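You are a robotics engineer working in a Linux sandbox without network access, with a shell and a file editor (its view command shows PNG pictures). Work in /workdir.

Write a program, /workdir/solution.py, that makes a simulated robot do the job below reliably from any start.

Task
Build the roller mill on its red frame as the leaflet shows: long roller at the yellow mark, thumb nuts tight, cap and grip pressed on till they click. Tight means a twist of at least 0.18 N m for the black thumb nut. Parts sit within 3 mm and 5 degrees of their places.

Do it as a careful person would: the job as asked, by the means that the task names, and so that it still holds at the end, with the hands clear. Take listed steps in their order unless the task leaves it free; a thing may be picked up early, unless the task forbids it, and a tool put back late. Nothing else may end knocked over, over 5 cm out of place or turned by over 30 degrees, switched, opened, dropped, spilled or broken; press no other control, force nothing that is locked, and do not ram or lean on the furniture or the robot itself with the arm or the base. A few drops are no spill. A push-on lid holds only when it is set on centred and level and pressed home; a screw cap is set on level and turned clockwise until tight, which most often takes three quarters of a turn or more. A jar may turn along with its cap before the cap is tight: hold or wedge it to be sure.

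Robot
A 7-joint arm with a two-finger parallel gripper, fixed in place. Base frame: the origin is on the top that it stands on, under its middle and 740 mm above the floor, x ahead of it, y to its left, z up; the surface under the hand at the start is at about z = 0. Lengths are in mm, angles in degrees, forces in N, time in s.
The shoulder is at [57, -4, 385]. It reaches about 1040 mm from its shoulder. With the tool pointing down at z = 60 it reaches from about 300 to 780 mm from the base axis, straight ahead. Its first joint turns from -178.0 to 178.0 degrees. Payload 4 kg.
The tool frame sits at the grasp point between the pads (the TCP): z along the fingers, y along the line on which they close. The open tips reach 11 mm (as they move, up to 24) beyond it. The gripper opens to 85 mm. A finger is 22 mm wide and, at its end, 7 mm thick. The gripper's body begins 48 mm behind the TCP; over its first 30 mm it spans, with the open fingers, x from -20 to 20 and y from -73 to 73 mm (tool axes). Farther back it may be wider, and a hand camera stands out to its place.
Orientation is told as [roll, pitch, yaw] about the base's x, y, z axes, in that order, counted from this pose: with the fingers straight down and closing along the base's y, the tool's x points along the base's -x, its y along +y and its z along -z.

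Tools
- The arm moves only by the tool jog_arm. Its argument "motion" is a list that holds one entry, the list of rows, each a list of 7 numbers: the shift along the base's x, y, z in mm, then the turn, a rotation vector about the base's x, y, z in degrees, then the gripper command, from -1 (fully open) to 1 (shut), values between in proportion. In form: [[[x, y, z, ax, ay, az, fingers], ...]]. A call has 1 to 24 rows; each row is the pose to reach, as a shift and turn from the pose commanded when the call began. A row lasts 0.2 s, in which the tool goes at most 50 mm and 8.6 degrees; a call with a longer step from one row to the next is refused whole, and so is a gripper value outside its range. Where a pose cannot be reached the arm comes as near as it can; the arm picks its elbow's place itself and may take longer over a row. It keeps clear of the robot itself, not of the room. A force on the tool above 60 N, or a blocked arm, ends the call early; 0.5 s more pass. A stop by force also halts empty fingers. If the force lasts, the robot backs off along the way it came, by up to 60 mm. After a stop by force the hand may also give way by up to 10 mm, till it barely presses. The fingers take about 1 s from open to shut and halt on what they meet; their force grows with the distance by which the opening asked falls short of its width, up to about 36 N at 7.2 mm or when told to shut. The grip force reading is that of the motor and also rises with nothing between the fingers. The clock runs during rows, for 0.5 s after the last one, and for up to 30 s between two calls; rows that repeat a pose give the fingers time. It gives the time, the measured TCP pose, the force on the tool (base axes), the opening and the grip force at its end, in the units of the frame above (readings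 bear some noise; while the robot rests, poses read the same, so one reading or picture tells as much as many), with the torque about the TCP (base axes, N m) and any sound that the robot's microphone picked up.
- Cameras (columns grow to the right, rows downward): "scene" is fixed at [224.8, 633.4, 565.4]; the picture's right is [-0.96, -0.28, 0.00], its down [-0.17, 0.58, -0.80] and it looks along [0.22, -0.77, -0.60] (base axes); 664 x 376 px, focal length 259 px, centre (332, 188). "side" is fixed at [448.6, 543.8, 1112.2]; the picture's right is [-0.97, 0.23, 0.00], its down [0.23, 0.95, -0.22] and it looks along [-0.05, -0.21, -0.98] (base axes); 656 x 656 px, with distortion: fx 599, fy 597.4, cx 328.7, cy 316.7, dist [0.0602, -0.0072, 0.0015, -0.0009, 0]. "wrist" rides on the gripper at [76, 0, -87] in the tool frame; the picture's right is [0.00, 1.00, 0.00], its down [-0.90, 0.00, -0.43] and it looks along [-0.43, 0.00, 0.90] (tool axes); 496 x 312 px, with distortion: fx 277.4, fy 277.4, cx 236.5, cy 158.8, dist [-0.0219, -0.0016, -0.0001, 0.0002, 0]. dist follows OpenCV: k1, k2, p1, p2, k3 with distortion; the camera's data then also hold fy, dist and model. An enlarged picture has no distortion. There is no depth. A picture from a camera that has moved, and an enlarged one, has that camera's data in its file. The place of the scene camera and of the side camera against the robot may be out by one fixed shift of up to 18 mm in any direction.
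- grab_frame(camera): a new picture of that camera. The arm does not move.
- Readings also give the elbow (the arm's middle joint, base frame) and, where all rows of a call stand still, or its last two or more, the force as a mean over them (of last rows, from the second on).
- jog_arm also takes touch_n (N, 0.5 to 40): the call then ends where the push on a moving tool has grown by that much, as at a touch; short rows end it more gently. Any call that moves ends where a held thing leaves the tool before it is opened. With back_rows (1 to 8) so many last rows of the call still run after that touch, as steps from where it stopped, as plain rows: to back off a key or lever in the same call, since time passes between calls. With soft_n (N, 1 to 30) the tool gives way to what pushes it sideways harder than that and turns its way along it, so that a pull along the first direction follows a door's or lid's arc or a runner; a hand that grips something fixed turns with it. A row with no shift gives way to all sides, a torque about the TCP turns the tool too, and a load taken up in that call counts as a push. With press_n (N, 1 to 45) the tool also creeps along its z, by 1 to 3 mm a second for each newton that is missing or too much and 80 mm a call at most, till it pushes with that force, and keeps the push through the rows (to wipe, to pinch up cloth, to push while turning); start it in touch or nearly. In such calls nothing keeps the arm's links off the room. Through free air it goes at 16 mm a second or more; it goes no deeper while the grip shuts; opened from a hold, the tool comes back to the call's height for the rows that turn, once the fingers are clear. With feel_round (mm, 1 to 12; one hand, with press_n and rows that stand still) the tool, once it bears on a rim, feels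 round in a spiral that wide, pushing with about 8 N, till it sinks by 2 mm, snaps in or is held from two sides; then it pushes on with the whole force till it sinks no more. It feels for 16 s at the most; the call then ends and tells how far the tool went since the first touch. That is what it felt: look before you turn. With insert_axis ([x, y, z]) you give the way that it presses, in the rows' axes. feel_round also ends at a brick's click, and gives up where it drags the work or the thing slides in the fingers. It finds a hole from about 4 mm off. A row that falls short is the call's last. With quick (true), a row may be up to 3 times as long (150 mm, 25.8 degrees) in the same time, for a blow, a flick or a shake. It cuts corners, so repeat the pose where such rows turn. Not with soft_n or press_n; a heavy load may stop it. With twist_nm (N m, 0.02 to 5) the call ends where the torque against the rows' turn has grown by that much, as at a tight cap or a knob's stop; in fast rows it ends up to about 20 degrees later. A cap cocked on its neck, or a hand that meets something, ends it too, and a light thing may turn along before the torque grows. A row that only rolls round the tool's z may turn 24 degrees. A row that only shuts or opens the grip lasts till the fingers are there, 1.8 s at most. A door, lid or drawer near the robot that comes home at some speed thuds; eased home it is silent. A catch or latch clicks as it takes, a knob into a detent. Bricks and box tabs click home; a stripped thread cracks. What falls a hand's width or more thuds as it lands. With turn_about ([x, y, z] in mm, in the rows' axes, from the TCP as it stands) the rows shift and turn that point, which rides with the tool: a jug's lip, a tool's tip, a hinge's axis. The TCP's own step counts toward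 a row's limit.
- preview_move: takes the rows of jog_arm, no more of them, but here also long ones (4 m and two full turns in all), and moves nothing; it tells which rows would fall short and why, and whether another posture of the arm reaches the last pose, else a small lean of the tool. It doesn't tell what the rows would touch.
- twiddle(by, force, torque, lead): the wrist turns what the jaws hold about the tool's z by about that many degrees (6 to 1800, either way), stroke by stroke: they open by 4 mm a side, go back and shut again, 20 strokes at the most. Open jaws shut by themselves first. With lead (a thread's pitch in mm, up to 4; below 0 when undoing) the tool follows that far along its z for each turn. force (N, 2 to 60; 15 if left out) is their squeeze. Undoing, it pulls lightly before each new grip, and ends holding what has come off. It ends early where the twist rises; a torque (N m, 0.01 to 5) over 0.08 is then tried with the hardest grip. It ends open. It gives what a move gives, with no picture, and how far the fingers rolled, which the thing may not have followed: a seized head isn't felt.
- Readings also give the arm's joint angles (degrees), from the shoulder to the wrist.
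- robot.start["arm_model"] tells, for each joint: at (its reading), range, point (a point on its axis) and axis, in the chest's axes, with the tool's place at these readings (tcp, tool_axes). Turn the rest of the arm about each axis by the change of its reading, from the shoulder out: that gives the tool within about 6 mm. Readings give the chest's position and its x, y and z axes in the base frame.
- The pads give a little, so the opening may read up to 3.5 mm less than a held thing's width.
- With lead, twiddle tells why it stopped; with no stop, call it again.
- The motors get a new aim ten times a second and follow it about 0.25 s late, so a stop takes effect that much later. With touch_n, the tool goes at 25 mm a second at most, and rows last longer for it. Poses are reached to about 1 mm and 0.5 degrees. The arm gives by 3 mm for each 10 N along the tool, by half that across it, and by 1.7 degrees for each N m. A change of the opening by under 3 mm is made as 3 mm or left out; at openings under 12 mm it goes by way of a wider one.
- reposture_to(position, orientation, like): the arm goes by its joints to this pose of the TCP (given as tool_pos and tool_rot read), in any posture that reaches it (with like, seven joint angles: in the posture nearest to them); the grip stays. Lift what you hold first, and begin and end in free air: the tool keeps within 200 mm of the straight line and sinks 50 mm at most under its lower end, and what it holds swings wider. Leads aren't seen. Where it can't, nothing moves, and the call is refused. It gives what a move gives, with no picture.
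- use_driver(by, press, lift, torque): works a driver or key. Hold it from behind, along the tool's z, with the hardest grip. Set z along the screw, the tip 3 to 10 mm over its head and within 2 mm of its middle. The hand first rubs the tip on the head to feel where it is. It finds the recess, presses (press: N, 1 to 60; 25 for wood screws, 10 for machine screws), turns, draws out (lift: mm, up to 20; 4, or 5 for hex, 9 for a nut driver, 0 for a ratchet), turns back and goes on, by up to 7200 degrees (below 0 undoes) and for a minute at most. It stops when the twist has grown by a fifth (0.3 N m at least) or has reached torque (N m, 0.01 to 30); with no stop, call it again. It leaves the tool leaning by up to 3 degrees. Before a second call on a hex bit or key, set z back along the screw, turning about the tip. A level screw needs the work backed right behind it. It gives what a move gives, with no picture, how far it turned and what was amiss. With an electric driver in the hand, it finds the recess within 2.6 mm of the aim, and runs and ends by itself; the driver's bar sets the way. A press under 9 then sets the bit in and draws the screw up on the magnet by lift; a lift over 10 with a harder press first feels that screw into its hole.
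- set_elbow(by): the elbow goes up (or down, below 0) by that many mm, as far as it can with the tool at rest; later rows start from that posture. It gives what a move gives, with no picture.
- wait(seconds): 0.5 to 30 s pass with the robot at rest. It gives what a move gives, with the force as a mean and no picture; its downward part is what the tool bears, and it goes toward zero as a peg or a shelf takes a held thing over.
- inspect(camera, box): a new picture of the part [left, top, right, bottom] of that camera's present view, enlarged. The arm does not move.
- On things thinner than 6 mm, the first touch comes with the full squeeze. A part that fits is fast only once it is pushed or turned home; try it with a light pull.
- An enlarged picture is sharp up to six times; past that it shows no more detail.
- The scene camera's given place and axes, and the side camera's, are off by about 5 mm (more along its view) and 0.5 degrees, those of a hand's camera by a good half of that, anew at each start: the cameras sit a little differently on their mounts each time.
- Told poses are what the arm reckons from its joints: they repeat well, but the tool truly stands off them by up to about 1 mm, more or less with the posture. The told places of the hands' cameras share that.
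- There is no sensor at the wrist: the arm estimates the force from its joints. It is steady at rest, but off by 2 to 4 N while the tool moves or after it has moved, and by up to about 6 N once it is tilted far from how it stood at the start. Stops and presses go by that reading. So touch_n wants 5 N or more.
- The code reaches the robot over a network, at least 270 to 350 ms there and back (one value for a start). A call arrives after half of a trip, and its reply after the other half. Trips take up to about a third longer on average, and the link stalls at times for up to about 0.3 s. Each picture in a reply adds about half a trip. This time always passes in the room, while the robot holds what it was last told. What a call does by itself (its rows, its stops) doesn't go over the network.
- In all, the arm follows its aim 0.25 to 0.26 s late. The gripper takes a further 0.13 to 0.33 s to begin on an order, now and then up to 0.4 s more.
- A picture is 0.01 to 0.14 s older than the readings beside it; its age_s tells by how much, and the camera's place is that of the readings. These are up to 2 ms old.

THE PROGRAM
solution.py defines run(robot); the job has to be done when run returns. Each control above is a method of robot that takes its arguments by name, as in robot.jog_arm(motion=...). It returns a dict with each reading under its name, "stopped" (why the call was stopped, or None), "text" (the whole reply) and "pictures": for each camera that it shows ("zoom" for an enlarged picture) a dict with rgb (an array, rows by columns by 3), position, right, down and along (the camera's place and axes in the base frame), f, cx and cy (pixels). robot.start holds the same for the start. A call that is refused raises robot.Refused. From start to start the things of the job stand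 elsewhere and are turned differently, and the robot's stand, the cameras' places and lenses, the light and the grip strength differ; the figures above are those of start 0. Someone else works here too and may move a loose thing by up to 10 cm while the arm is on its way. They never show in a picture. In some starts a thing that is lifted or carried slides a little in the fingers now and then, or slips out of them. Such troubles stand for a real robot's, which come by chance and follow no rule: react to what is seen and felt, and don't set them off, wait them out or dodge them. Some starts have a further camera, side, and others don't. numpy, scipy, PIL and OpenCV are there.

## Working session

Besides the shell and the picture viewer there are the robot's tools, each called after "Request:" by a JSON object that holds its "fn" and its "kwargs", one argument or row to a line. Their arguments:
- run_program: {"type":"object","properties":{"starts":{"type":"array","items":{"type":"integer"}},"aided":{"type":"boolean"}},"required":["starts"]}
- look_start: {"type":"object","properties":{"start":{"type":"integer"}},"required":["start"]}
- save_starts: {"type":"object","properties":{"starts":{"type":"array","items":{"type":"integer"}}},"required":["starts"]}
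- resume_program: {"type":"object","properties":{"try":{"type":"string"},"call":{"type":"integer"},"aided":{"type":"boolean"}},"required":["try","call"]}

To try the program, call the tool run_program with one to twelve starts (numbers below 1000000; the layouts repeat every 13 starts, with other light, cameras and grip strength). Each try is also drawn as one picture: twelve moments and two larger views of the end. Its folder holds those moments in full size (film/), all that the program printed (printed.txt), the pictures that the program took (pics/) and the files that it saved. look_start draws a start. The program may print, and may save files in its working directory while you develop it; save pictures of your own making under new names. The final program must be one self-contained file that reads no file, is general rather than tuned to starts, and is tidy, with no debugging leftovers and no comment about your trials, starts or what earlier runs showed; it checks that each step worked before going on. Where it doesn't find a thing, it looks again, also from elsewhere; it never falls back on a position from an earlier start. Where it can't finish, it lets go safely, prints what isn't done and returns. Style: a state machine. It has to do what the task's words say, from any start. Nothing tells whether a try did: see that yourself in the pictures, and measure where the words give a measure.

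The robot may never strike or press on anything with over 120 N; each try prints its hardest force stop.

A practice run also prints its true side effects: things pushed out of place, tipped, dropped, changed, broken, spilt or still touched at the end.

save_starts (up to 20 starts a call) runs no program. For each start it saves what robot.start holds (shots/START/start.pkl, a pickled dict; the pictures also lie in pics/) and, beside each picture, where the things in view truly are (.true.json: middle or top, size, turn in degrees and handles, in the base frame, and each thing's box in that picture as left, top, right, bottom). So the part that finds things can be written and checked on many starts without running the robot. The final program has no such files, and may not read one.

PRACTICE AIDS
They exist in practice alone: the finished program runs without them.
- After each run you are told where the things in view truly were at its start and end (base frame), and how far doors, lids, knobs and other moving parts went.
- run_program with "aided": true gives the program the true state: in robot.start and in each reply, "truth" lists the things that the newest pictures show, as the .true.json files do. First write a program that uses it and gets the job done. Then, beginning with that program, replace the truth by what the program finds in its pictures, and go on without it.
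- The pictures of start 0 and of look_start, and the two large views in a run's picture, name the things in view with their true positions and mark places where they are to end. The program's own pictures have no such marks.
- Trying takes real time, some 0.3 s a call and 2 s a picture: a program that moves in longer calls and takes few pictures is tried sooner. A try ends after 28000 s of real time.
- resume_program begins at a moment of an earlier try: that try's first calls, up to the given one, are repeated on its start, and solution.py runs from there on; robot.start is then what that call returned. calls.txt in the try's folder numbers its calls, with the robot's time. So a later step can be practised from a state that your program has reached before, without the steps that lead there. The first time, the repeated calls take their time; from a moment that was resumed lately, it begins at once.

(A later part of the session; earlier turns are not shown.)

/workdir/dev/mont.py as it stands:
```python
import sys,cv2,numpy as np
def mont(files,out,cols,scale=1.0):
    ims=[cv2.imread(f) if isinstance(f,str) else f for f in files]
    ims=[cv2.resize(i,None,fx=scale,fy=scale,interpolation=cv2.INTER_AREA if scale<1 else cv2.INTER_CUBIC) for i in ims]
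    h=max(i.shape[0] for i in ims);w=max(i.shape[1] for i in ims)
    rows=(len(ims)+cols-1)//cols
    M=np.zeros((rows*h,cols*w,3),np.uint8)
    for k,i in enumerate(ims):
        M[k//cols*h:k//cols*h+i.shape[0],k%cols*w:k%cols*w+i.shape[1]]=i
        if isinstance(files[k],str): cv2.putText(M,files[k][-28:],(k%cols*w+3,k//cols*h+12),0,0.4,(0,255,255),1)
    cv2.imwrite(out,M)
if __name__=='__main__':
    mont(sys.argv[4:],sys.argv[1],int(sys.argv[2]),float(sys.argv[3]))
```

```bash
cd /workdir; cat src/i_*.py src/j_*.py src/k_*.py
```

```text
# ---------------------------------------------------------------- planning holds and ways

MOST_LEAN = 60
STAGE_HEIGHT = 25.0


@dataclass(frozen=True)
class Care:
    """The margins of a plan."""
    wary: float = 0.0  # the extra room left to loose things
    room: float = 0.8  # the least room between the hand and what it is not to touch
    air: float = FREE_AIR  # the room from which on the arm may move by its joints
    drops: tuple = (0, 1, 2.5, 4)  # the heights above its target at which a thing may be let go


CARES = (Care(wary=6, drops=(0, 1)), Care(wary=6), Care(), Care(air=7))
LEAST_CARE = Care(room=0.1, air=6, drops=(0, 1, 2.5, 4, 6.5))


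@dataclass
class Reach:
    """A pose of the hand at a thing, and the pose in free air from which it goes there in a straight line."""
    pose: np.ndarray
    gate: np.ndarray
    joints: np.ndarray  # at the gate
    opening: float
    drop: float = 0.0  # how far above its target a held thing is let go


@dataclass
class Move:
    """How a thing is taken, and where it is put down for a new hold if it can't go straight to its seat."""
    thing: Thing
    hold: np.ndarray  # its pose in the tool
    width: float
    reach: Reach
    way_out: np.ndarray
    stage: list = None


@lru_cache(maxsize=None)
def holds(kind, flip, lean, upright):
    """The ways to hold a kind with the tool at this turn and lean to its axis, as (cost, its pose in the tool, width)."""
    found = []
    sine, cosine = abs(heading(lean)[1::-1])
    for number, (x, low, high, width) in enumerate(kind.pinches):
        if kind.balance and not upright and not low < kind.balance < high:
            continue
        contact = np.linspace((x, 0, low), (x, 0, high), 30)
        for aside, deeper in product((0, -3, 3, -6, 6, -8.5, 8.5), (-4, -3, -2, -1, 0, 1.5, 3, 4.5, 6, 8)):
            depth = cosine * (high - low) / 2 + deeper
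            tool = shift(*contact.mean(0)) @ hand_turn(flip, lean) @ shift(aside, 0, depth - tip(width))
            across, _, along = apply(inverse(tool), contact).T
            share = np.mean((abs(across) < 10.5) & (along < tip(width) + 0.01 - 2.5 * sine))
            if share * (high - low) >= min(0.45 * (high - low), 12):
                hands = [(round(width + 1.5), 0), (round(width + 10), 0), (round(width + 10), 8), (round(width + 10), 20)]
                points = np.vstack([fingers(gap).skin - UP * back for gap, back in hands])
                if kind.shape.distance(apply(tool, points)).min() > 0.4:
                    cost = 0.25 * abs(deeper - 6 * sine) + 0.08 * abs(aside) + 3 * (1 - share) + 1.2 * min(number, 1)
                    found.append((cost, inverse(tool), width))
    return sorted(found, key=lambda hold: hold[0])


def alike(kind, pose):
    """The poses in which a thing can be held in the same way."""
    level = abs(pose[2, 2]) > 0.95
    period = kind.period if kind.period in (180, 360) else 15 if level else 180
    return np.array([pose @ spin(z=turn) for turn in range(0, 360, period)])


def lowest_tip(hand, width):
    return apply(hand, [(x, y, tip(width)) for x in (-11, 11) for y in (-width / 2, width / 2)])[:, 2].min()


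class Planner:
    def __init__(self, world):
        self.world = world
        self.care = Care()
        self.taken = ()  # the thing that the plan is about
        self.takings = {}  # what has been worked out for it
        self.failed = []  # poses of the hand that have been tried in vain

    def untried(self, poses, costs):
        """The indices of the poses that are within reach and have not failed, cheapest first."""
        return [k for k in np.argsort(costs)[:np.isfinite(costs).sum()] if all(apart(poses[k], pose) > 5 for pose in self.failed)]

    def touches(self, points):
        return self.world.clearance(points, self.taken, self.care.wary, self.care.room) < self.care.room

    def fits(self, pose, gaps):
        return not any(self.touches(apply(pose, hand_points(round(gap))[::every])) for every, gap in product((13, 1), gaps))

    def gate(self, pose, way, points, least, thing, passing):
        """The first pose along this way at which the points are in free air, if the passing ones touch nothing."""
        for distance in np.arange(6, 220, 6.0):
            moved = shift(*way * distance) @ pose
            if distance >= least and self.world.clearance(apply(moved, points), thing) >= self.care.air:
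                return moved
            if self.touches(apply(moved, passing)):
                return None
        return None

    def taking(self, thing, poses, width):
        """The easiest of these poses at which the hand can take the thing: (reach, way out), or None."""
        poses = (pose for pose in poses[self.untried(poses, easiness(poses))]
                 if self.fits(pose, (width + 8, width)) and self.world.posture(pose) is not None)
        socketed = thing.corners[:, 2].min() > 25 or thing.corners[:, 2].min() < self.world.level(thing.middle) - 3
        ways = [UP] + [unit(UP + heading(a)) for a in range(0, 360, 45) if not socketed]
        for vertical, opening, pose in product((False, True)[:1 + (thing.tilt < 15)], (width + 13, width + 8), islice(poses, 6)):
            if not self.fits(pose, (opening,)):
                continue
            fingers_open, fingers_shut = hand_points(round(opening)), hand_points(round(width))
            gate = self.gate(pose, UP if vertical else -pose[:3, 2], fingers_open, 48, (), fingers_open)
            loaded = np.vstack([fingers_shut, apply(inverse(pose) @ thing.pose, thing.kind.shape.skin)])
            for way in ways if gate is not None else ():
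                way_out = self.gate(pose, way, loaded, 24, self.taken, fingers_shut if socketed else loaded)
                joints = None if way_out is None else self.world.posture(gate, pose, way_out)
                if joints is not None:
                    return Reach(pose, gate, joints, opening), way_out
        return None

    def placing(self, thing, hold, width, targets, height, sweep):
        """The easiest way to put a held thing at one of the targets from this height above it, or None.

        The fingers let go a little above the target where they need the room; sweep lists the turns that the hand makes there.
        """
        self.taken, drops = (thing,), self.care.drops
        poses = np.array(targets) @ inverse(hold)
        loaded = np.vstack([hand_points(round(width)), apply(hold, thing.kind.shape.skin)])

        def turned(k, above):
            return [turned_about(shift(z=above) @ poses[k], targets[k][:3, 3], spin(z=angle)) for angle in sweep]

        swept = np.array([turned(k, 0) for k in range(len(poses))])
        costs = easiness(swept.reshape(-1, 4, 4)).reshape(len(poses), -1).max(1) + easiness(shift(z=height) @ poses)
        roomy = (k for k in self.untried(poses, costs) if all(self.fits(pose, (width + 6,)) for pose in turned(k, drops[-1])))
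        for above, opening, k in product(drops, (width + 10, width + 6), islice(roomy, 8)):
            hands = turned(k, above)
            if all(self.fits(pose, (opening, width)) for pose in hands):
                gate = self.gate(hands[0], UP, loaded, height - above, self.taken, hand_points(round(opening)))
                joints = None if gate is None else self.world.posture(gate, *hands)
                if joints is not None:
                    return Reach(hands[0], gate, joints, opening, above)
        return None

    def placing_as_held(self, thing, hold, width, targets, height, sweep):
        """The same for a thing that is in the fingers, which leaves less to choose."""
        for self.care in (*CARES[1:3], LEAST_CARE):
            reach = self.placing(thing, hold, width, targets, height, sweep)
            if reach:
                return reach
        return None

    def options(self, thing, kind, pose, targets, most_lean):
        """The holds on a kind at this pose that suit the targets too, as (poses of the hand, hold, width), best first."""
        sources, options = alike(kind, pose), []
        for lean, flip in product(np.arange(-180, 180, 7.5), (0, 180) if kind.period in (180, 360) else (0,)):
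            at_source, at_target = (np.degrees(np.arccos(np.clip(-(np.array(poses) @ hand_turn(flip, lean))[:, 2, 2], -1, 1)))
                                    for poses in (sources, targets))
            if at_source.min() > MOST_LEAN + 1 or at_target.min() > most_lean + 1:
                continue
            usable = []
            for cost, hold, width in holds(kind, flip, lean, thing.tilt < 15 and targets[0][2, 2] > 0.95):
                poses = sources[at_source <= MOST_LEAN + 1] @ inverse(hold)
                fall = max(0, 1 - lowest_tip(targets[np.argmin(at_target)] @ inverse(hold), width))
                if lowest_tip(poses[0], width) > self.world.level(thing.middle) + 1.25 and fall < 4:
                    usable.append((cost + fall / 2 + at_source.min() / 15 + at_target.min() / 15, poses, hold, width))
            ease = easiness(usable[0][1]).min() if usable else np.inf
            options += [(cost + ease, *rest) for cost, *rest in usable[:4] + usable[4:20:3] if np.isfinite(ease)]
        return [option[1:] for option in sorted(options, key=lambda option: option[0])]

    def move(self, thing, targets, height, most_lean, sweep=(0,), handle=None):
        """A way to take a thing that also serves to put it at one of the targets, or None."""
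        self.taken = (thing,)
        kind, offset = handle or (thing.kind, np.eye(4))
        for poses, hold, width in self.options(thing, kind, thing.pose @ offset, targets, most_lean):
            key = self.care.wary, self.care.air, poses.tobytes()
            if key not in self.takings:
                self.takings[key] = self.taking(thing, poses, width)
            if self.takings[key]:
                reach, way_out = self.takings[key]
                hold = inverse(reach.pose) @ thing.pose if thing.kind.period else hold
                if self.placing(thing, hold, width, targets, height, sweep):
                    return Move(thing, hold, width, reach, way_out)
        return None

    def free_spots(self, thing):
        """Places on the bare table with room round them, where the arm works easily."""
        world = self.world
        spots = np.array([heading(a) * radius for a, radius in product(range(-90, 84, 4), range(420, 640, 30))])
        spots = spots[world.inside_table(spots) > 70]
        room = np.array([min([world.clearance(spot + [(0, 0, 1.0), (0, 0, 15.0), (0, 0, 60.0)], (thing,), 0, 110, False)]
                             + [norm(spot - place) - 30 for place in world.clutter]) for spot in spots])
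        chosen = []
        for k in np.argsort(norm(spots - thing.middle) / 30 - room):
            if room[k] > 0.5 * thing.kind.size[:2].max() + 25 and all(norm(spots[k] - spot) > 70 for spot in chosen):
                chosen.append(spots[k])
        return chosen[:4]

    def stages(self, thing):
        """Sets of poses in which a thing can be put down on the table, the most upright first."""
        tilts = [90] if thing.kind is PANEL else [90 * round(tilt / 90) for tilt in thing.kind.tilts]
        for tilt, spot in product(tilts, self.free_spots(thing)):
            yaws = bearing(spot) + np.array([90, 270]) if tilt == 90 else range(0, 360, 30)
            rests = [shift(*spot) @ spin(z=yaw) @ thing.kind.resting(tilt) for yaw in yaws]
            yield [rest @ spin(z=turn) for rest, turn in product(rests, (0, 180) if tilt == 90 else (0,))]

    def direct(self, thing, step, seats):
        """A move that takes a thing to its seat, or None."""
        self.takings = {}
        for self.care in CARES:
            move = self.move(thing, seats, step.entry + LOOK_HEIGHT, step.most_lean, step.sweep)
            if move:
                return move
        return None

    def restage(self, thing):
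        """A move that puts a thing down where it is easier to take, and no less upright, or None."""
        self.takings = {}
        handles = [None, thing.kind.handle] if thing.kind.handle else [None]
        for stage, self.care, handle in product(self.stages(thing), CARES[1:], handles):
            if angle_between(stage[0][:3, 2], UP) < thing.tilt + 20:
                move = self.move(thing, stage, STAGE_HEIGHT, MOST_LEAN, handle=handle)
                if move:
                    move.stage = stage
                    return move
        return None

    def plan(self, step, seats):
        """The next move toward a step: its part to its seat, else to a better place, else a neighbour out of the way."""
        things = sorted(self.world.loose(step.kind), key=lambda thing: (round(thing.tilt / 45), norm(thing.middle - seats[0][:3, 3])))
        neighbours = [other for thing in things[:1] for other in self.world.loose()
                      if other not in things and thing.kind.shape.distance(apply(inverse(thing.pose), other.corners)).min() < 45]
        moves = chain((self.direct(thing, step, seats) for thing in things), map(self.restage, things + neighbours))
        return next(filter(None, moves), None)


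# ---------------------------------------------------------------- the leaflet's steps

LOOK_HEIGHT = 34.0  # from this far above the mill the camera sees under a held part
CRANK_TURN = 60.0


@dataclass(eq=False)
class Step:
    name: str
    kind: Kind
    at: tuple  # its place on its carrier
    entry: float  # how far above that place it first meets the mill
    carrier: "Step" = None  # the frame if none
    most_lean: float = 30.0
    sweep: tuple = (0,)  # the turns that the hand makes with it
    thing: Thing = None  # the part, once it is in place
    troubles: int = 0


def leaflet_steps():
    def pair(kind, offset, z, entry, **more):
        return [Step(f"{kind.name} at the {side} side", kind, (x, 0, z), entry, **more)
                for side, x in (("marked", offset), ("other", -offset))]

    def on_rollers(name, kind, z, entries, **more):
        return [Step(f"{name} on the {roller.kind.name}", kind, (0, 0, z), entry, roller, **more)
                for roller, entry in zip(rollers, entries)]

    bushes = pair(BUSH, HOLE, 19.8, 10.2)
    rollers = [Step(kind.name, kind, (0, 0, 4.1), 14, bush) for kind, bush in zip((LONG_ROLLER, SHORT_ROLLER), bushes)]
    crank = Step("crank", CRANK, (0, 0, 120), 18, rollers[0], most_lean=23, sweep=(0, -10, 10))
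    return [*bushes, *pair(PANEL, SLOT, 30, 11.5), *rollers, *on_rollers("washer", WASHER, 74.3, (64, 45)),
            *pair(TUBE, ROD, 30, 96.3), Step("bearing plate", PLATE, (0, 0, 104), 58),
            *on_rollers("upper bush", BUSH, 82, (56, 37)), *pair(NUT, ROD, 116, 10.3, most_lean=0, sweep=(0, -30, 50, 100, 150)),
            *on_rollers("gear", GEAR, 100, (38, 19), most_lean=15, sweep=(0, -35, -18, 18, 35)), crank,
            Step("cap", CAP, (0, 0, 130), 8, rollers[0], most_lean=0), Step("grip", GRIP, (CRANK_PIN, 0, 9), 27, crank, most_lean=4)]


# ---------------------------------------------------------------- the mill as it grows

SEEN = 0.3  # the least match of a part that others partly hide


class Mill:
    def __init__(self, world, camera, finder):
        self.world, self.camera, self.finder = world, camera, finder
        self.steps = leaflet_steps()

    @property
    def frame(self):
        return self.world.one(FRAME)

    def next_step(self):
        return next((step for step in self.steps if step.thing is None), None)

    def built(self, kind):
        return [step.thing for step in self.steps if step.kind is kind and step.thing]

    def missing(self):
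        """The kinds of which too few are known."""
        return [kind for kind in dict.fromkeys(step.kind for step in self.steps)
                if len(self.world.all(kind)) < sum(step.kind is kind for step in self.steps)]

    def carrier(self, step):
        return step.carrier.thing if step.carrier else self.frame

    def seats(self, step):
        """The poses in which a step's part is in place."""
        seat = self.carrier(step).pose @ shift(*step.at) @ spin(z=30 * (step.kind is CRANK))
        if step.kind is CRANK:
            return [min((seat @ spin(z=turn) for turn in range(0, 360, 60)), key=lambda pose: abs(self.crank_error(pose)))]
        return [seat @ spin(z=turn) for turn in range(0, 360, step.kind.period or 15)]

    def yaw(self, pose):
        return bearing((inverse(self.frame.pose) @ pose)[:3, 0])

    def crank_error(self, pose):
        return wrap(self.yaw(pose) - CRANK_TURN)

    def move_by(self, change):
        for thing in [self.frame] + [step.thing for step in self.steps if step.thing]:
            thing.pose = change @ thing.pose

    def refit(self):
        """Finds the mill anew from where the hand stands, as the arm's own error differs from place to place."""
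        top = [self.frame, *self.built(PLATE)][-1]
        view = self.camera.look(top.corners, 8)
        pose, match = locate([view], top.kind.shape, top.pose, (1, 1, 0.7, 0, 0, 0.3), self.world.blockers(top), COARSE[1:])
        note("  mill", view.number, "match", match, "by", (pose - top.pose)[:3, 3], rotvec(pose @ inverse(top.pose))[2], "z", pose[2, 3])  #D
        if match > SEEN:
            self.move_by(pose @ inverse(top.pose))

    def sight(self, step):
        """Looks closely at the hole, slot or pin that takes a step's part."""
        carrier, seat = self.carrier(step), self.seats(step)[0]
        if carrier.kind in SHAFT_ENDS:
            pose, match = self.finder.shaft_end(carrier, (1, 1, 0, 0, 0, 6))
        else:
            view = self.camera.look(apply(seat, step.kind.corners * (1, 1, 0) + UP * step.entry), 8, 7)
            spread = (0.5, 0.5, 0, 0, 0, 2 if carrier.kind is CRANK else 0)
            pose, match = locate([view], carrier.kind.shape, carrier.pose, spread, self.world.blockers(carrier), COARSE[1:])
        note("  sight", len(_LOG["views"]) - 1, carrier.kind.name, "match", match, "by", (pose - carrier.pose)[:3, 3], rotvec(pose @ inverse(carrier.pose))[2])  #D
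        if match > SEEN and carrier is self.frame:
            self.move_by(pose @ inverse(carrier.pose))
        elif match > SEEN:
            carrier.pose = pose

    def sighting(self, thing):
        """Where a picture shows a part that has been put in place: (whether it sits there, pose, match)."""
        view, kind = self.camera.look(thing.corners, 8), thing.kind
        blockers, wobbly = self.world.blockers(thing), kind in (PANEL, CRANK)
        starts = [thing.pose @ shift(z=high) @ spin(y=lean) for high, lean in product((0, 4), (0, -3, 3) if wobbly else (0,))]
        spread = (0.5, 0.5, 0.7, 0.3, 1 if wobbly else 0.3, 3)
        fits = [locate([view], kind.shape, start, spread, blockers, COARSE[1:], start) for start in starts]
        pose, match = best((pose, match - 0.02 * (pose - thing.pose)[2, 3]) for pose, match in fits)
        off, lean = apply(pose, kind.middle) - thing.middle, angle_between(pose[:3, 2], thing.pose[:3, 2])
        note("  check", view.number, kind.name, "match", match, "by", off, rotvec(inverse(thing.pose) @ pose))  #D
        sits = match > SEEN and norm(off[:2]) < 2.2 and off[2] < 3 and lean < (2.5 if kind is PANEL else 5)
        if sits and kind is not CRANK:
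            pose = locate([view], kind.shape, thing.pose, (0.3, 0.3, 0, 0, 0, 3), blockers, COARSE[1:])[0]
        return sits, pose, match
```

```bash
cd /workdir; cat src/l_*.py; cat dev/debug.py; cat dev/res.py; cat dev/lg; cat build.sh
```

```text
# ---------------------------------------------------------------- the state machine

SEARCH_HEIGHT = 380.0
TOUCH = 8.0
SEATED = 2.5  # a part that stops no higher than this above its seat has gone in
HEXAGON_PLAY = 4.0
NUT_TWIST, NUT_PITCH, NUT_START = 0.3, 1.25, 6.5
MOST_TROUBLES = 8  # in one step


class State(Enum):
    FIND_ROOM = auto()
    FIND_PARTS = auto()
    PLAN = auto()
    TAKE = auto()
    PUT_DOWN = auto()
    FIT = auto()
    CHECK = auto()
    RECOVER = auto()
    FINISH = auto()
    DONE = auto()


class Job:
    def __init__(self, robot):
        self.robot, self.world = robot, World()
        self.arm = Arm(robot, self.world)
        self.camera = Camera(robot, self.arm)
        self.finder = Finder(robot, self.world, self.arm, self.camera)
        self.mill = Mill(self.world, self.camera, self.finder)
        self.planner = Planner(self.world)
        self.step = self.mill.next_step()
        self.move = self.focus = None

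    def run(self):
        state = State.FIND_ROOM
        state = restore(self, state)  #D
        while state is not State.DONE:
            note("STATE", state.name, self.step.name)  #D
            mark(self, state)  #D
            try:
                state = getattr(self, state.name.lower())()
            except (Trouble, self.robot.Refused) as trouble:
                note("TROUBLE", trouble)  #D
                print(f"{self.step.name}: {trouble}")
                self.step.troubles += 1
                state = State.DONE if state is State.FINISH else State.RECOVER if self.step.troubles < MOST_TROUBLES else State.FINISH
        undone = [step.name for step in self.mill.steps if step.thing is None]
        print("Not done: " + ", ".join(undone) if undone else "The mill is built.")

    # ---- the states

    def find_room(self):
        """Finds the frame and the leaflet, and calibrates the hand camera."""
        world, finder = self.world, self.finder
        self.arm.line(shift(z=max(0, SEARCH_HEIGHT - self.arm.pose[2, 3])) @ self.arm.aim)
        if not finder.survey(finder.table_in_scene(), lambda view: finder.find_board(FRAME, view), lambda: world.one(FRAME)):
            raise Trouble("the frame was not found")
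        finder.find_leaflet(finder.calibrate())
        self.focus = self.mill.frame.middle
        return State.FIND_PARTS

    def find_parts(self):
        """Searches until every part is known, so that none is knocked over unseen."""
        world, finder, missing = self.world, self.finder, self.mill.missing
        if missing():
            self.arm.grip(WIDE_OPEN)
        if not world.one(TRAY):
            beside = apply(self.mill.frame.pose, (280, 0, 0))
            if not finder.survey(beside, lambda view: finder.find_board(TRAY, view), lambda: world.one(TRAY)):
                raise Trouble("the tray was not found")
            world.things += [Thing(kind, world.one(TRAY).pose @ shift(*place)) for kind, place in TRAY_PLACES]
        for slant in (8, 28):
            if not finder.survey(self.focus, lambda view: finder.find_parts(view, missing), lambda: not missing(), slant):
                finder.search_tops(missing)
        world.unknown_below = 0.0
        return State.PLAN

    def plan(self):
        """Chooses the part for the next step and the way to take it."""
        if self.mill.next_step() is None:
            return State.FINISH
        self.step = self.mill.next_step()
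        self.move = self.planner.plan(self.step, self.mill.seats(self.step))
        if self.move is None:
            print(f"There is no {self.step.kind.name} that the hand can take.")
            return State.FINISH
        note("  plan", self.move.thing.kind.name, self.move.thing.middle, "tilt", self.move.thing.tilt, "lean", angle_between(self.move.reach.pose[:3, 2], -UP), "stage" if self.move.stage else "direct", self.planner.care)  #D
        return State.TAKE

    def take(self):
        """Looks at the part from close by, grips it and lifts it."""
        arm, move, thing, reach = self.arm, self.move, self.move.thing, self.move.reach
        arm.grip(reach.opening)
        if not arm.travel(reach.gate, reach.joints):
            self.planner.failed.append(reach.pose)
            return State.PLAN
        before = copy(thing)
        if not self.finder.refit(thing):
            self.lose(thing)
            raise Trouble(f"the {thing.kind.name} is no longer there")
        if norm(thing.corners - before.corners).max() > 6:
            return State.PLAN
        change = thing.pose @ inverse(before.pose)
        arm.go(change @ reach.gate)
        if not arm.line(change @ reach.pose, 4, touch_n=10) and apart(arm.pose, change @ reach.pose) > 1.5:
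            self.planner.failed.append(reach.pose)
            raise Trouble("the fingers met something")
        arm.grip(0)
        if not move.width - 4.5 < arm.gap < move.width + 2:
            raise Trouble("the fingers did not close on the part")
        arm.load, arm.hold = thing, shift(*(inverse(arm.pose) @ change @ reach.pose)[:3, 3] * (1, 0, 1)) @ move.hold
        arm.go(change @ move.way_out, 4, touch_n=15)
        self.look_at_load()
        return State.PUT_DOWN if move.stage else State.FIT

    def put_down(self):
        """Sets the part down on the table, to take it again in a better way."""
        arm = self.arm
        for stage in chain(filter(None, [self.move.stage]), self.planner.stages(arm.load)):
            reach = self.carry(stage, STAGE_HEIGHT)
            if reach:
                break
        else:
            raise Trouble("there is no place to put the part down")
        target = nearest(stage, arm.load.pose)
        hand = target @ inverse(arm.hold)
        arm.go(shift(z=8) @ hand, 4, touch_n=12)
        arm.line(shift(z=max(-0.5, 0.7 - lowest_tip(hand, arm.gap)) - 8) @ arm.aim, 1, touch_n=6)
        thing = self.let_go(reach)
        thing.pose = target
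        self.step.troubles += 0.5
        if round(thing.tilt) not in thing.kind.tilts:
            self.lose(thing)
        return State.FIND_PARTS if self.step.troubles < MOST_TROUBLES else State.FINISH

    def fit(self):
        """Carries the part to the mill, lines it up by sight and puts it in place."""
        arm, mill, step = self.arm, self.mill, self.step
        reach = self.carry(mill.seats(step), step.entry + LOOK_HEIGHT, step.sweep)
        if not reach:
            return State.PUT_DOWN
        mill.refit()
        mill.sight(step)
        seat = nearest(mill.seats(step), arm.load.pose)
        arm.settle(seat @ shift(z=step.entry + 5) @ inverse(arm.hold))
        self.camera.look(apply(seat, step.kind.corners * (1, 1, 0) + UP * step.entry), 15)  #D
        way = {NUT: self.screw_on, GEAR: self.mesh, CRANK: self.set_crank, CAP: self.press_on, GRIP: self.press_on}
        seat = way[step.kind](seat) if step.kind in way else self.lower(seat, reach.drop)
        step.thing = self.let_go(reach)
        step.thing.pose, step.thing.loose = seat, False
        return State.CHECK

    def check(self):
        """Makes sure by sight that the part is in place, and that the panels stand straight before the plate covers them."""
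        mill = self.mill
        before_plate = mill.next_step() and mill.next_step().kind is PLATE
        for step in [self.step] + [step for step in mill.steps if step.kind is PANEL and before_plate]:
            thing = step.thing
            sightings = [mill.sighting(thing)]
            for turn in (120, 240):
                if not sightings[-1][0] and self.camera.go_see(thing.middle, 240, 25, bearing(-self.arm.pose[:3, 0]) + turn):
                    mill.refit()
                    sightings.append(mill.sighting(thing))
            sits, thing.pose, match = max(sightings, key=lambda sighting: sighting[::2])
            if not sits:
                thing.loose, step.thing = True, None
                if match < SEEN:
                    self.lose(thing)
                raise Trouble(f"the {step.name} does not sit in its place")
        return State.PLAN

    def recover(self):
        """Gets the hand clear after a trouble, and goes on from what is still known."""
        self.get_clear()
        if self.arm.load:
            return State.FIT if self.step.troubles % 3 < 2 and not self.move.stage else State.PUT_DOWN
        return State.FIND_ROOM if self.focus is None else State.FIND_PARTS

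    def finish(self):
        """Leaves nothing in the hand, and the hand clear of everything."""
        arm = self.arm
        self.get_clear()
        if arm.load:
            if not any(self.carry(stage, STAGE_HEIGHT) for stage in self.planner.stages(arm.load)):
                print(f"The {arm.load.kind.name} is set down where it is.")
            arm.line(shift(z=-arm.load.corners[:, 2].min()) @ arm.aim, 3, touch_n=6)
            arm.grip(arm.gap + 12)
            arm.load = None
        arm.line(shift(z=60) @ arm.aim, 4, touch_n=15)
        self.camera.look()  #D
        return State.DONE

    # ---- handling a part

    def look_at_load(self):
        """Measures how the part sits in the fingers."""
        if self.arm.gap < self.move.width - 4.5:
            raise Trouble("the part slipped out of the fingers")
        self.finder.refit_load()

    def carry(self, targets, height, sweep=(0,)):
        """Brings the load over one of the targets; gives the planned reach, or None if this hold serves for none."""
        arm = self.arm
        for _ in range(6):
            hold = arm.hold
            reach = self.planner.placing_as_held(arm.load, hold, self.move.width, targets, height, sweep)
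            if reach is None:
                break
            if not arm.travel(reach.gate, reach.joints):
                self.planner.failed.append(reach.pose)
                continue
            self.look_at_load()
            if apart(hold, arm.hold) < 1.5:
                return reach
        return None

    def let_go(self, reach):
        arm = self.arm
        arm.grip(reach.opening)
        thing, arm.load = arm.load, None
        arm.line(shift(z=reach.gate[2, 3] - arm.aim[2, 3]) @ arm.aim, 4, touch_n=15)
        return thing

    def lose(self, thing):
        self.world.things.remove(thing)
        self.world.unknown_below = thing.kind.size.max() + 30
        self.focus = thing.middle

    def back_off(self):
        """Lifts the hand, and what it holds, into free air; tells whether it got there."""
        arm = self.arm
        for _ in range(20):
            if self.world.clearance(apply(arm.pose, arm.outline()), (arm.load,)) >= FREE_AIR:
                return True
            ways = [shift(*way * 15) for way in (UP, -arm.pose[:3, 2])]
            way = ways[0] if arm.load else max(ways, key=lambda way: self.world.clearance(apply(way @ arm.pose, arm.outline())))
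            if not arm.line(way @ arm.aim, 4, touch_n=20):
                break
        return False

    def get_clear(self):
        """Keeps a part that is still held and comes free, and lets go of anything else."""
        arm = self.arm
        if arm.load and arm.gap < self.move.width - 4.5:
            self.lose(arm.load)
        elif arm.load and self.back_off():
            return
        arm.load = None
        if arm.opening == 0:
            arm.grip(self.move.reach.opening)
        self.back_off()

    # ---- putting a part in place; each way gives the pose in which the part ends

    def height(self, seat):
        return (self.arm.load.pose - seat)[:3, 3] @ seat[:3, 2]

    def sink(self, seat, above):
        """Lowers the load till it is this far above its seat or catches; tells whether it got there."""
        arm = self.arm
        arm.line(shift(*seat[:3, 2] * (above - self.height(seat))) @ arm.aim, 1.5, touch_n=TOUCH)
        note("  lowered to", arm.load.pose[:3, 3] - seat[:3, 3], "above", above, "F", arm.force)  #D
        if arm.gap < self.move.width - 4.5:
            raise Trouble("the part slipped out of the fingers")
        return self.height(seat) < above + SEATED

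    def lower(self, seat, above):
        """Lowers the load; where it catches, it is turned a little, or feels round for the way in."""
        arm = self.arm
        if self.sink(seat, above):
            return seat
        for twist in (4, -4, 0, 9, -9, 15, -15, 22, -22, 30) if arm.load.kind in (GEAR, CRANK) else (0, 0):
            turned = seat @ spin(z=twist)
            if twist:
                arm.go(turned @ shift(z=self.height(seat) + 2) @ inverse(arm.hold), 2)
            else:
                arm.jog(np.zeros((2, 6)), press_n=TOUCH, feel_round=3, insert_axis=(-seat[:3, 2]).tolist())
                arm.aim = arm.pose
            if self.sink(turned, above):
                return turned if twist else nearest([seat @ spin(z=turn) for turn in (0, -4)], arm.load.pose)
        raise Trouble("the part would not go in")

    def turn_shaft(self, seat, turn, overshoot=0.0):
        """Turns a roller by the part that sits on its hexagon."""
        arm, roller = self.arm, self.mill.carrier(self.step)
        note("  turn shaft by", turn)  #D
        for angle in filter(None, (turn + overshoot, -overshoot)):
            arm.go(turned_about(arm.aim, seat[:3, 3], spin(z=angle)), 2)
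        roller.pose = roller.pose @ spin(z=turn)
        return seat @ spin(z=turn)

    def mesh(self, seat):
        """Slips a gear half onto its shaft, turns it to suit the crank or the other gear, and lowers it."""
        mill = self.mill
        seat = self.lower(seat, 10.5)
        others = mill.built(GEAR)
        turn = wrap(15 - mill.yaw(others[0].pose) - mill.yaw(seat), 30) if others else wrap(CRANK_TURN - 30 - mill.yaw(seat), 60)
        return self.lower(self.turn_shaft(seat, turn, np.sign(turn) * HEXAGON_PLAY), 0)

    def set_crank(self, seat):
        seat = self.lower(seat, 0)
        return self.turn_shaft(seat, -self.mill.crank_error(seat))

    def twiddle(self, by):
        arm = self.arm
        stopped = arm.read(self.robot.twiddle(by=by, force=20, torque=NUT_TWIST * (1 if by > 0 else 2), lead=np.sign(by) * NUT_PITCH))
        arm.aim, arm.opening = arm.pose, arm.gap
        return stopped or ""

    def screw_on(self, seat):
        """Sets a nut on its rod and turns it till the twist shows that it is tight."""
        arm = self.arm
        self.lower(seat, NUT_START)
        stopped = ""
        while not stopped and self.height(seat) > -SEATED:
            stopped = self.twiddle(1080)
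            note("  nut now at", arm.load.pose[:3, 3] - seat[:3, 3], arm.joints)  #D
            arm.line(shift(*(seat - arm.load.pose)[:3, 3] * (1, 1, 0)) @ arm.aim, 1)
        if "torque asked" in stopped and self.height(seat) < 3:
            return seat
        self.twiddle(-min(1800, 360 * (NUT_START + 2 - self.height(seat)) / NUT_PITCH))
        arm.grip(0)
        raise Trouble("the nut did not run down and tighten")

    def press_on(self, seat):
        """Sets a push fit on its pin and presses till it clicks."""
        arm = self.arm
        arm.heard_click = False
        self.sink(seat, 0)
        for force in (15, 25, 35):
            if not arm.heard_click:
                arm.jog(np.zeros((10, 6)), press_n=force)
                note("  pressed", force, arm.load.pose[:3, 3] - seat[:3, 3], arm.heard_click, arm.text[-200:].replace("\n", "|"))  #D
                self.camera.look(apply(seat, self.step.kind.corners), 25)  #D
        arm.aim = arm.pose
        arm.jog(np.zeros((1, 6)))
        return seat


def run(robot):
    robot = Counted(robot)  #D
    Job(robot).run()
import pickle, time, re
np.set_printoptions(precision=2, suppress=True, linewidth=190)
_LOG = dict(file=None, views=[], t0=time.time())


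def note(*a):
    if _LOG["file"] is None:
        _LOG["file"] = open("log.txt", "w")
    print(f"[{time.time() - _LOG['t0']:.0f}]", *[round(float(x), 2) if isinstance(x, (float, np.floating)) else x for x in a], file=_LOG["file"], flush=True)


def extra(text):
    known = ("t:", "tool_", "wrist_force", "moment", "finger_gap", "grip_force", "joint angles", "elbow", "chest", "joints allow", "mean force", "stopped:", "picture", "zoom")
    return " | ".join(l for l in text.split("\n") if l.strip() and not l.strip().startswith(known))[:400]


def keep(view, arm):
    view.number = len(_LOG["views"])
    _LOG["views"].append(1)
    ok, png = cv2.imencode(".png", view.rgb.astype(np.uint8))
    state = [(t.kind.name, t.pose, t.loose) for t in arm.world.things]
    with open("views.pkl", "ab") as f:
        pickle.dump(dict(png=png, given=view.given, told=view.told, pose=view.pose, f=view.focal, c=view.centre, gap=arm.gap, hand=arm.pose, state=state,
                         joints=arm.joints, table=arm.world.table, below=arm.world.unknown_below, load=arm.load.kind.name if arm.load else None, hold=arm.hold), f)


def mark(job, state):
    w = job.world
    idx = lambda t: None if t is None or t not in w.things else w.things.index(t)
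    d = dict(state=state.name, things=[(t.kind.name, t.pose, t.loose) for t in w.things], table=w.table, below=w.unknown_below,
             steps=[idx(s.thing) for s in job.mill.steps], correction=job.camera.correction, mount=job.camera.mount, blue=job.finder.blue,
             calls=_LOG.get("calls", 0), lens=_LOG["lens"], step=job.mill.next_step().name if job.mill.next_step() else "",  hand=job.arm.pose, aim=job.arm.aim, opening=job.arm.opening, joints=job.arm.joints, gap=job.arm.gap, focus=job.focus)
    with open("marks.pkl", "ab") as f:
        pickle.dump(d, f)


RESUME = None


class Counted:
    def __init__(self, robot):
        self._robot, self.start, self.Refused = robot, dict(robot.start), robot.Refused
        if RESUME:
            _LOG["calls"] = RESUME["calls"]
            self.start["pictures"] = {"wrist": dict(RESUME["lens"], rgb=np.zeros((312, 496, 3), np.uint8))}
        _LOG["lens"] = {k: v for k, v in self.start["pictures"]["wrist"].items() if k != "rgb"}

    def __getattr__(self, name):
        def call(**kw):
            _LOG["calls"] = _LOG.get("calls", 0) + 1
            return getattr(self._robot, name)(**kw)
        return call


def restore(job, state):
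    d = RESUME
    if not d:
        return state
    kinds = {k.name: k for k in globals().values() if isinstance(k, Kind)}
    w = job.world
    w.things = [Thing(kinds[n], p, l) for n, p, l in d["things"]]
    w.add_table(d["table"])
    w.unknown_below = d["below"]
    for s, i in zip(job.mill.steps, d["steps"]):
        s.thing = None if i is None else w.things[i]
    job.camera.correction, job.camera.mount, job.finder.blue, job.focus = d["correction"], d["mount"], d["blue"], d["focus"]
    job.arm.aim, job.arm.opening = d["aim"], d["opening"]
    return State[d["state"]]


# res.py RUN_START [index]: lists the PLAN marks, or builds a solution that resumes at one
import sys,pickle,glob,base64,subprocess
a=sys.argv[1].split('_'); d=glob.glob(f'/workdir/runs/{int(a[0]):03d}_start{a[1]}*')[0]
M=[]
with open(d+'/marks.pkl','rb') as f:
    while True:
        try: M.append(pickle.load(f))
        except EOFError: break
if len(sys.argv)<3:
    print(' | '.join(f"{i}:{m['step']}@{m['calls']}" for i,m in enumerate(M) if m['state']=='PLAN'))
else:
    m=M[int(sys.argv[2])]
    open('/tmp/res.py','w').write('import base64\nRESUME = pickle.loads(base64.b64decode(%r))\n'%base64.b64encode(pickle.dumps(m)))
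    subprocess.run(['./build.sh','/tmp/res.py']+sys.argv[3:]); print('try',d.split('/')[-1],'call',m['calls'],m['state'],m['step'])
#!/bin/bash
# lg RUN_START [pattern] : the log without readings
d=$(ls -d /workdir/runs/$(printf %03d ${1%_*})_start${1#*_})
grep -v "   read" $d/log.txt | grep -vE "${2:-identify|travel|found|ends|mounting|pads|board|close|leaflet}" | cut -c1-${W:-190}
#!/bin/bash
# build.sh [final | extra.py ...]
cd /workdir
if [ "$1" = final ]; then cat src/[a-z]_*.py | grep -v '#D$' > solution.py
else cat src/a_*.py dev/debug.py src/[b-z]_*.py "$@" > solution.py; fi
python -m py_compile solution.py && wc -l solution.py
```

```bash
cd /workdir; cat dev/lib.py dev/ov2.py dev/p1.py; ls dev runs | head -120; df -h /workdir | tail -1
```

```text
import os,sys,glob,pickle
os.environ.setdefault('OMP_NUM_THREADS','1')
sys.path.insert(0,'/workdir/dev')
from mont import mont
_fs=sorted(glob.glob('/workdir/src/[a-z]_*.py'))
import dataclasses
for _f in _fs[:1]+['/workdir/dev/debug.py']+_fs[1:]: exec(compile(open(_f).read(),_f,'exec'))
def note(*a):
    if os.environ.get('V'): print(*[round(float(x),2) if isinstance(x,(float,np.floating)) else x for x in a])
def keep(*a): pass
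KINDS={k.name:k for k in list(globals().values()) if isinstance(k,Kind)}
def rundir(n): return sorted(glob.glob(f"/workdir/runs/{int(str(n).split(chr(95))[0]):03d}_start{str(n).split(chr(95))[1] if chr(95) in str(n) else chr(42)}"))[0]
def load(n):
    out=[]
    with open(rundir(n)+'/views.pkl','rb') as f:
        while True:
            try: d=pickle.load(f)
            except EOFError: break
            t=d['told']
            v=View(dict(rgb=cv2.imdecode(d['png'],1),right=t[:3,0],down=t[:3,1],along=t[:3,2],position=t[:3,3],f=d['f'],cx=d['c'][0]+.5,cy=d['c'][1]+.5),None,inverse(t)@d['pose'])
            v.hand=[(fingers(round(d['gap'],1)),d['hand'])]; v.d=d; v.number=len(out); out.append(v)
    return out
def world_of(v):
    w=World(); w.things=[Thing(KINDS[n],p,l) for n,p,l in v.d['state']]; w.unknown_below=v.d.get('below',290); w.add_table(v.d.get('table',np.array([[-263,-173,0],[829,-173,0],[829,420,0],[-263,420,0.]]))); return w
def bgr(v): return np.clip(v.rgb,0,255).astype(np.uint8)[...,::-1].copy()
def draw(view,shape,T,sc=1,im=None,col=(0,255,0),blockers=()):
    if im is None: im=cv2.resize(bgr(view),None,fx=sc,fy=sc,interpolation=cv2.INTER_CUBIC)
    _,px,_=seen_edges(view,shape,inverse(view.pose)@T,blockers)
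    for u,v in px: cv2.circle(im,(int(((u+.5)*sc-.5)*16),int(((v+.5)*sc-.5)*16)),6,col,-1,cv2.LINE_AA,4)
    return im
def label(im,t): cv2.putText(im,str(t),(3,14),0,0.5,(0,255,255),1); return im

class FakeRobot:
    class Refused(Exception): pass
    def __init__(s,start): s.start=start
def fake(v,start=0):
    rb=FakeRobot(pickle.load(open(f'/workdir/shots/{start}/start.pkl','rb'))); w=world_of(v); arm=Arm(rb,w); cam=Camera(rb,arm)
    arm.pose=arm.aim=v.d['hand']; arm.gap=v.d['gap']; arm.joints=v.d.get('joints',postures(arm.pose[None],0)[0][0]); cam.correction=inverse(v.told)@v.pose
    return rb,w,arm,cam
# overlay of the state as it was just after the picture had been used (that of the next picture, moved with the hand for a load)
exec(open('dev/lib.py').read())
V=load(sys.argv[1]); idx=eval(sys.argv[2]); ims=[]; sc=float(sys.argv[4]) if len(sys.argv)>4 else 1
for i in idx:
    if i>=len(V): continue
    v=V[i]; n=V[min(i+1,len(V)-1)]; w=world_of(n)
    if n.d['load']:
        t=min(w.things,key=lambda t:norm((t.pose-n.d['hand']@n.d['hold']).ravel()))
        t.pose=v.d['hand']@n.d['hold']
    im=cv2.resize(bgr(v),None,fx=sc,fy=sc,interpolation=cv2.INTER_CUBIC if sc>1 else cv2.INTER_AREA)
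    if len(sys.argv)<=5:
        for t in w.things:
            if t.kind is not STAND: draw(v,t.kind.shape,t.pose,sc,im,(0,255,0),w.blockers(t))
    ims.append(label(im,v.number))
mont(ims,'view/a.png',int(sys.argv[3]))
# offline plan of a whole build, with routes, on the world of a run after its survey
exec(open('dev/lib.py').read())
import time
def marks(n):
    M=[]
    with open(rundir(n)+'/marks.pkl','rb') as f:
        while True:
            try: M.append(pickle.load(f))
            except EOFError: return M
for name in sys.argv[1].split(','):
    s=int(name.split('_')[1]); V=load(name)
    v=V[-1] if int(name.split('_')[0])<15 else next(x for x in V if x.d['below']==0)
    rb,w,arm,cam=fake(v,s if s<17 else s%13); w.unknown_below=0
    mill=Mill(w,cam,None); pl=Planner(w); print('== start',s)
    def goto(r):
        t0=time.time(); ro=arm.route(r.gate,r.joints,14) or arm.route(r.gate,r.joints,6); arm.pose,arm.joints=r.gate,r.joints
        return ('NOROUTE' if ro is None else str(len(ro)-1))+(f'({time.time()-t0:.0f}s)' if time.time()-t0>2 else '')
    for st in mill.steps:
        for rep in range(4):
            seats=mill.seats(st); t0=time.time()
            if not w.loose(st.kind): print(st.name,'missing'); th=Thing(st.kind,seats[0]); w.things.append(th); break
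            m=pl.plan(st,seats); dt=time.time()-t0
            if m is None: th=w.loose(st.kind)[0]; print(st.name,'NONE',th.middle.round(),round(dt,1)); break
            th=m.thing; arm.gap=m.reach.opening; r1=goto(m.reach)
            src=th.middle.round(); tilt=round(th.tilt); wary=CARES.index(pl.care)
            arm.load,arm.hold,arm.gap,arm.pose=th,m.hold,m.width,m.way_out; arm.joints=postures(m.way_out[None],m.reach.joints[2])[0][0]
            r=pl.placing_as_held(th,m.hold,m.width,m.stage or seats,25 if m.stage else st.entry+LOOK_HEIGHT,(0,) if m.stage else st.sweep)
            r2=goto(r); arm.load=None
            l1,l2=round(angle_between(m.reach.pose[:3,2],-UP)),round(angle_between(r.pose[:3,2],-UP))
            if len(sys.argv)>2 or m.stage or 'NO' in r1+r2 or '(' in r1+r2 or dt>8 or max(l1,l2)>16 or r.drop>1 or wary>1:
                print(f"{st.name[:24]:24s}",th.kind.name[:6],src,tilt,'stage' if m.stage else '','lean',l1,'->',l2,'drop',r.drop,'wary',wary,f'{dt:.0f}s legs',r1,r2)
            if not m.stage: break
            th.pose=nearest(m.stage,r.pose@m.hold)
            if th.kind is BUSH and th.tilt>45: th.pose=shift(*th.middle*(1,1,0))@spin(z=bearing(th.pose[:3,2]))@BUSH.resting(73)
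        th.pose=seats[0]; th.loose=False; st.thing=th
dev:
debug.py
fix8.pkl
fix8b.pkl
lay.py
lg
lib.py
m1.py
m10.py
m11.py
m12.py
m13.py
m2.py
m3.py
m4.py
m5.py
m6.py
m7.py
m8.py
m9.py
meas.py
mont.py
ov.py
ov2.py
p1.py
p2.py
p3.py
q1.py
q2.py
q3.py
q4.py
q5.py
res.py
s1.py
show.py
sub.py
t1.py
t2.py
t3.py
t4.py
t5.py
x0.py
x1.py
x2.py
x3.py
x4.py
x5.py

runs:
002_start1
003_start0
004_start8
005_start7
006_start8
007_start8
009_start8
010_start8
011_start8
012_start0
013_start1
013_start10
013_start11
013_start12
013_start2
013_start21
013_start3
013_start4
013_start5
013_start6
013_start7
013_start9
014_start0
014_start10
014_start3
014_start6
015_start8
016_start8
017_start8
018_start8
019_start8
020_start8
021_start1
021_start2
021_start4
021_start7
022_start1
023_start1
/dev/vda        252G  2.5G   79G   3% /
```

```bash
cd /workdir; grep -n -B3 -A22 "snap" runs/023_start1/log.txt | cut -c1-330 | head -70; grep -h -o "heard: [a-z ,]*" runs/*/log.txt | sort | uniq -c; python dev/res.py 23_1; python dev/res.py 21_1
```

```text
75-[41]    read 1969.3 [407.9 220.5 199.1] F [ 1.6 -0.4  0.5] gap 18.8  
76-[43]    read 1973.4 [407.7 221.2 182.3] F [-0.2 -0.1  5. ] gap 18.8  
77-[43]   lowered to [-0.    0.5  -0.45] above 0 F [-0.2 -0.1  5. ]
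78:[47]    read 1976.3 [408.2 221.2 181.3] F [-0.9 -1.7 12.7] gap 18.8  heard: snap
79:[47]   pressed 15 [ 0.56  0.47 -1.45] False 0, 117.0, 740.9]|joints allow a turn about the tool's z of: [230.0, -240.0]|chest position: [-0.1, 0.0, 384.6]|chest axes: [[1.0, 0.0, 0.0002], [0.0, 1.0, 0.0001], [-0.0002, -0.0001, 1.0]]|heard: snap
80-[49]    read 1977.7 [408.2 221.2 181.3] F [-1.1 -2.  14.1] gap 18.8  
81-[53]    read 1981.3 [408.6 221.4 177.5] F [-2.9 -2.3 24.6] gap 18.8  
82-[53]   pressed 25 [ 1.01  0.8  -5.25] False lbow: [253.0, 118.1, 740.0]|joints allow a turn about the tool's z of: [230.0, -240.0]|chest position: [-0.1, -0.1, 384.6]|chest axes: [[1.0, 0.0, 0.0003], [0.0, 1.0, 0.0002], [-0.0003, -0.0002, 1.0]]
83-[56]    read 1982.7 [408.6 221.3 177.5] F [-2.9 -2.4 24.6] gap 18.8  
84-[61]    read 1986.1 [408.7 221.7 177.2] F [-4.5 -4.4 35.1] gap 18.8  
85-[61]   pressed 35 [ 1.15  1.22 -5.55] False lbow: [253.2, 117.1, 740.0]|joints allow a turn about the tool's z of: [230.0, -240.0]|chest position: [-0.2, -0.1, 384.6]|chest axes: [[1.0, 0.0, 0.0005], [0.0, 1.0, 0.0003], [-0.0005, -0.0003, 1.0]]
86-[63]    read 1987.5 [408.7 221.8 177.2] F [-4.4 -4.2 34.8] gap 18.8  
87-[66]    read 1989.3 [408.8 221.9 177.2] F [-4.4 -4.2 34.8] gap 18.8  
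88-[69]    read 1992.2 [408.2 221.8 177.3] F [ 0.1  0.5 -0.1] gap 29.2  
89-[71]    read 1993.7 [408.4 222.3 175.7] F [-0.1  1.1  1.8] gap 29.2 stopped in row 3: the force on the tool changed by as much as was asked; the commanded pose now lies on the row's line, as far along as the tool got stopped in row 3: the force on the tool changed by as much as was asked; the commanded pose now lies on the ro
90-[71] STATE CHECK cap
91-[72]    read 1995.2 [407.9 221.4 175.9] F [0.3 1.4 2.7] gap 29.2  
92-[73]   check 16 cap match 0.24 by [-0.33 -0.03  0.01] [-0.01 -0.01  0.11]
93-[73]   travel 1 legs to [402.7  225.1  303.71] [ 33.3   19.98   0.   102.16   0.    57.86 106.7 ] []
94-[76]    read 2002.7 [402.7 225.4 303.3] F [-0.1  0.1 -0.4] gap 29.2  
95-[77]    read 2004.2 [402.7 225.3 303.4] F [ 0.2  0.2 -0.2] gap 29.2  
96-[77]   mill 17 match 0.63 by [-1.25  0.49  0.3 ] -0.02 z 103.1
97-[77]   check 18 cap match 0.2 by [ 0.22  0.28 -0.09] [ 0.02 -0.02  0.01]
98-[78]   travel 1 legs to [413.65 223.06 313.35] [ 32.24  20.26   0.    99.69  -0.    60.06 -12.24] []
99-[79]    read 2012.7 [413.9 222.9 313.1] F [-0.3 -0.5  0. ] gap 29.2  
100-[79]    read 2014.1 [413.9 223.  313.2] F [-0.4 -0.6 -0.1] gap 29.2  
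101-[80]   mill 19 match 0.56 by [-0.87 -0.02  0.17] 0.07 z 103.27
      2 heard: snap
0:crank@736 | 4:cap@767 | 8:grip@815 | 12:grip@829 | 16:grip@944
2:bush at the marked side@84 | 6:bush at the other side@109 | 15:bush at the other side@126 | 19:cheek panel at the marked side@151 | 23:cheek panel at the other side@184 | 27:long roller@213 | 31:short roller@246 | 35:washer on the long roller@277 | 41:washer on the long roller@308 | 47:washer on the long roller@337 | 53:washer on the long roller@367 | 57:washer on the short roller@393 | 61:spacer tube at the marked side@424 | 67:spacer tube at the marked side@455 | 71:spacer tube at the other side@488 | 75:bearing plate@516 | 79:upper bush on the long roller@545 | 83:upper bush on the short roller@571 | 87:thumb nut at the marked side@597 | 91:thumb nut at the other side@639 | 95:gear on the long roller@676 | 99:gear on the short roller@708 | 103:crank@736 | 107:crank@748 | 111:crank@758 | 115:crank@768 | 119:crank@778 | 123:crank@788 | 127:crank@798 | 131:crank@808 | 135:crank@818 | 139:crank@828 | 143:crank@838 | 147:crank@848 | 151:crank@858 | 155:crank@868 | 159:crank@878 | 163:crank@888 | 167:crank@898 | 171:crank@908
```

View /workdir/start0/pics/000_scene.png

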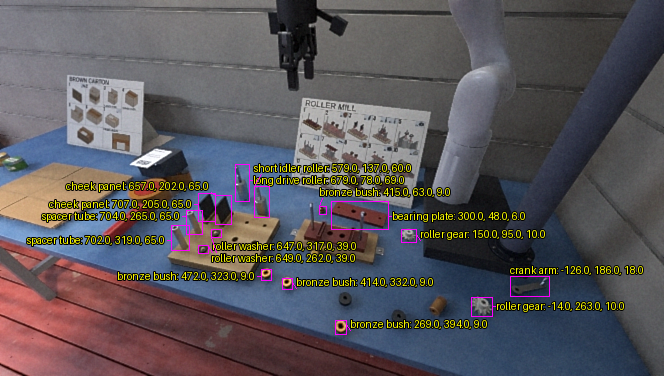

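```bash
cd /workdir; sed -n 795,812p runs/023_start1/calls.txt | cut -c1-260; tail -n 75 runs/023_start1/calls.txt | head -5 | cut -c1-200; grep -n "press_n" runs/023_start1/calls.txt | cut -c1-200; sed -n 100,150p runs/023_start1/log.txt | grep -v "   read" | cut -c1-200
```

```text
795 1977.7 s wait
796 1978.2 s inspect
797 1981.3 s jog_arm
798 1982.7 s wait
799 1983.0 s inspect
800 1986.1 s jog_arm
801 1987.5 s wait
802 1987.9 s inspect
803 1989.3 s jog_arm
804 1992.2 s jog_arm
805 1993.7 s jog_arm
806 1995.2 s wait
807 1995.5 s inspect
808 2002.7 s reposture_to
809 2004.2 s wait
810 2004.7 s inspect
811 2005.3 s inspect
812 2012.7 s reposture_to
873 2130.2 s inspect
874 2131.9 s inspect
875 2135.6 s reposture_to
876 2138.2 s reposture_to
877 2139.6 s wait
[80]   mill 19 match 0.56 by [-0.87 -0.02  0.17] 0.07 z 103.27
[80]   check 20 cap match 0.76 by [ 0.32 -0.04 -0.3 ] [ 0.03  0.   -0.11]
[80] STATE PLAN cap
[83]   plan grip [455.82 238.55  41.03] tilt 90.0 lean 45.0 direct Care(wary=6, room=0.8, air=18.0, drops=(0, 1))
[83] STATE TAKE grip
[84]   travel 1 legs to [506.94 238.35  79.72] [ 19.63  84.58   0.    29.09 -14.72 108.98 -19.21] []
[86]   upended 0.21 as it is 0.14
[86]   refit 21 grip match 0.21 by [ 2.66 -2.1  -0.  ] [  0.    -0.   177.66]
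[86] TROUBLE the grip is no longer there
[86] STATE RECOVER grip
[88] STATE FIND_PARTS grip
[89]   travel 1 legs to [462.62 241.15 357.65] [ 32.64  16.46   0.    97.6    3.21  54.27 -14.25] []
[93]   identify 23 [463.46 234.54  10.  ] [('grip', 90, 0.55), ('grip', 90, 0.16), ('grip', 0, 0.07)]
[93] found grip [480.19 181.37  11.1 ] 90.0
[93] STATE PLAN grip
[97]   plan grip [480.19 181.37  11.1 ] tilt 90.0 lean 15.0 stage Care(wary=6, room=0.8, air=18.0, drops=(0, 1, 2.5, 4))
[97] STATE TAKE grip
[99]   travel 2 legs to [500.91 181.4   91.55] [ 19.21  54.92   0.    83.81  -5.89  55.61 -15.17] [[501.0, 181.0, 262.0]]
[101]   upended 0.26 as it is 0.23
[101]   refit 24 grip match 0.23 by [ 0.73 -0.17 -0.  ] [-0.    0.   -0.15]
[101] TROUBLE the grip is no longer there
[101] STATE RECOVER grip
[102] STATE FIND_PARTS grip
[103]   travel 1 legs to [487.47 181.48 357.65] [ 26.55  16.41   0.    97.66   6.49  55.33 -29.75] []
[106]   identify 26 [428.44 199.87  10.  ] [('grip', 90, 0.2), ('grip', 90, 0.15)]
[107]   identify 27 [243.68 249.73  10.  ] [('grip', 90, 0.14), ('grip', 90, 0.09), ('grip', 180, 0.05)]
[109]   identify 28 [469.03 246.36  10.  ] [('grip', 90, 0.27), ('grip', 90, 0.22), ('grip', 180, 0.1)]
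[110]   identify 29 [242.73 207.46  10.  ] [('grip', 90, 0.34), ('grip', 180, 0.17), ('grip', 90, 0.06)]
[110]   travel 1 legs to [276.8  272.59 357.65] [ 58.04   2.24   0.   115.25   9.19  53.37 -42.94] []
```

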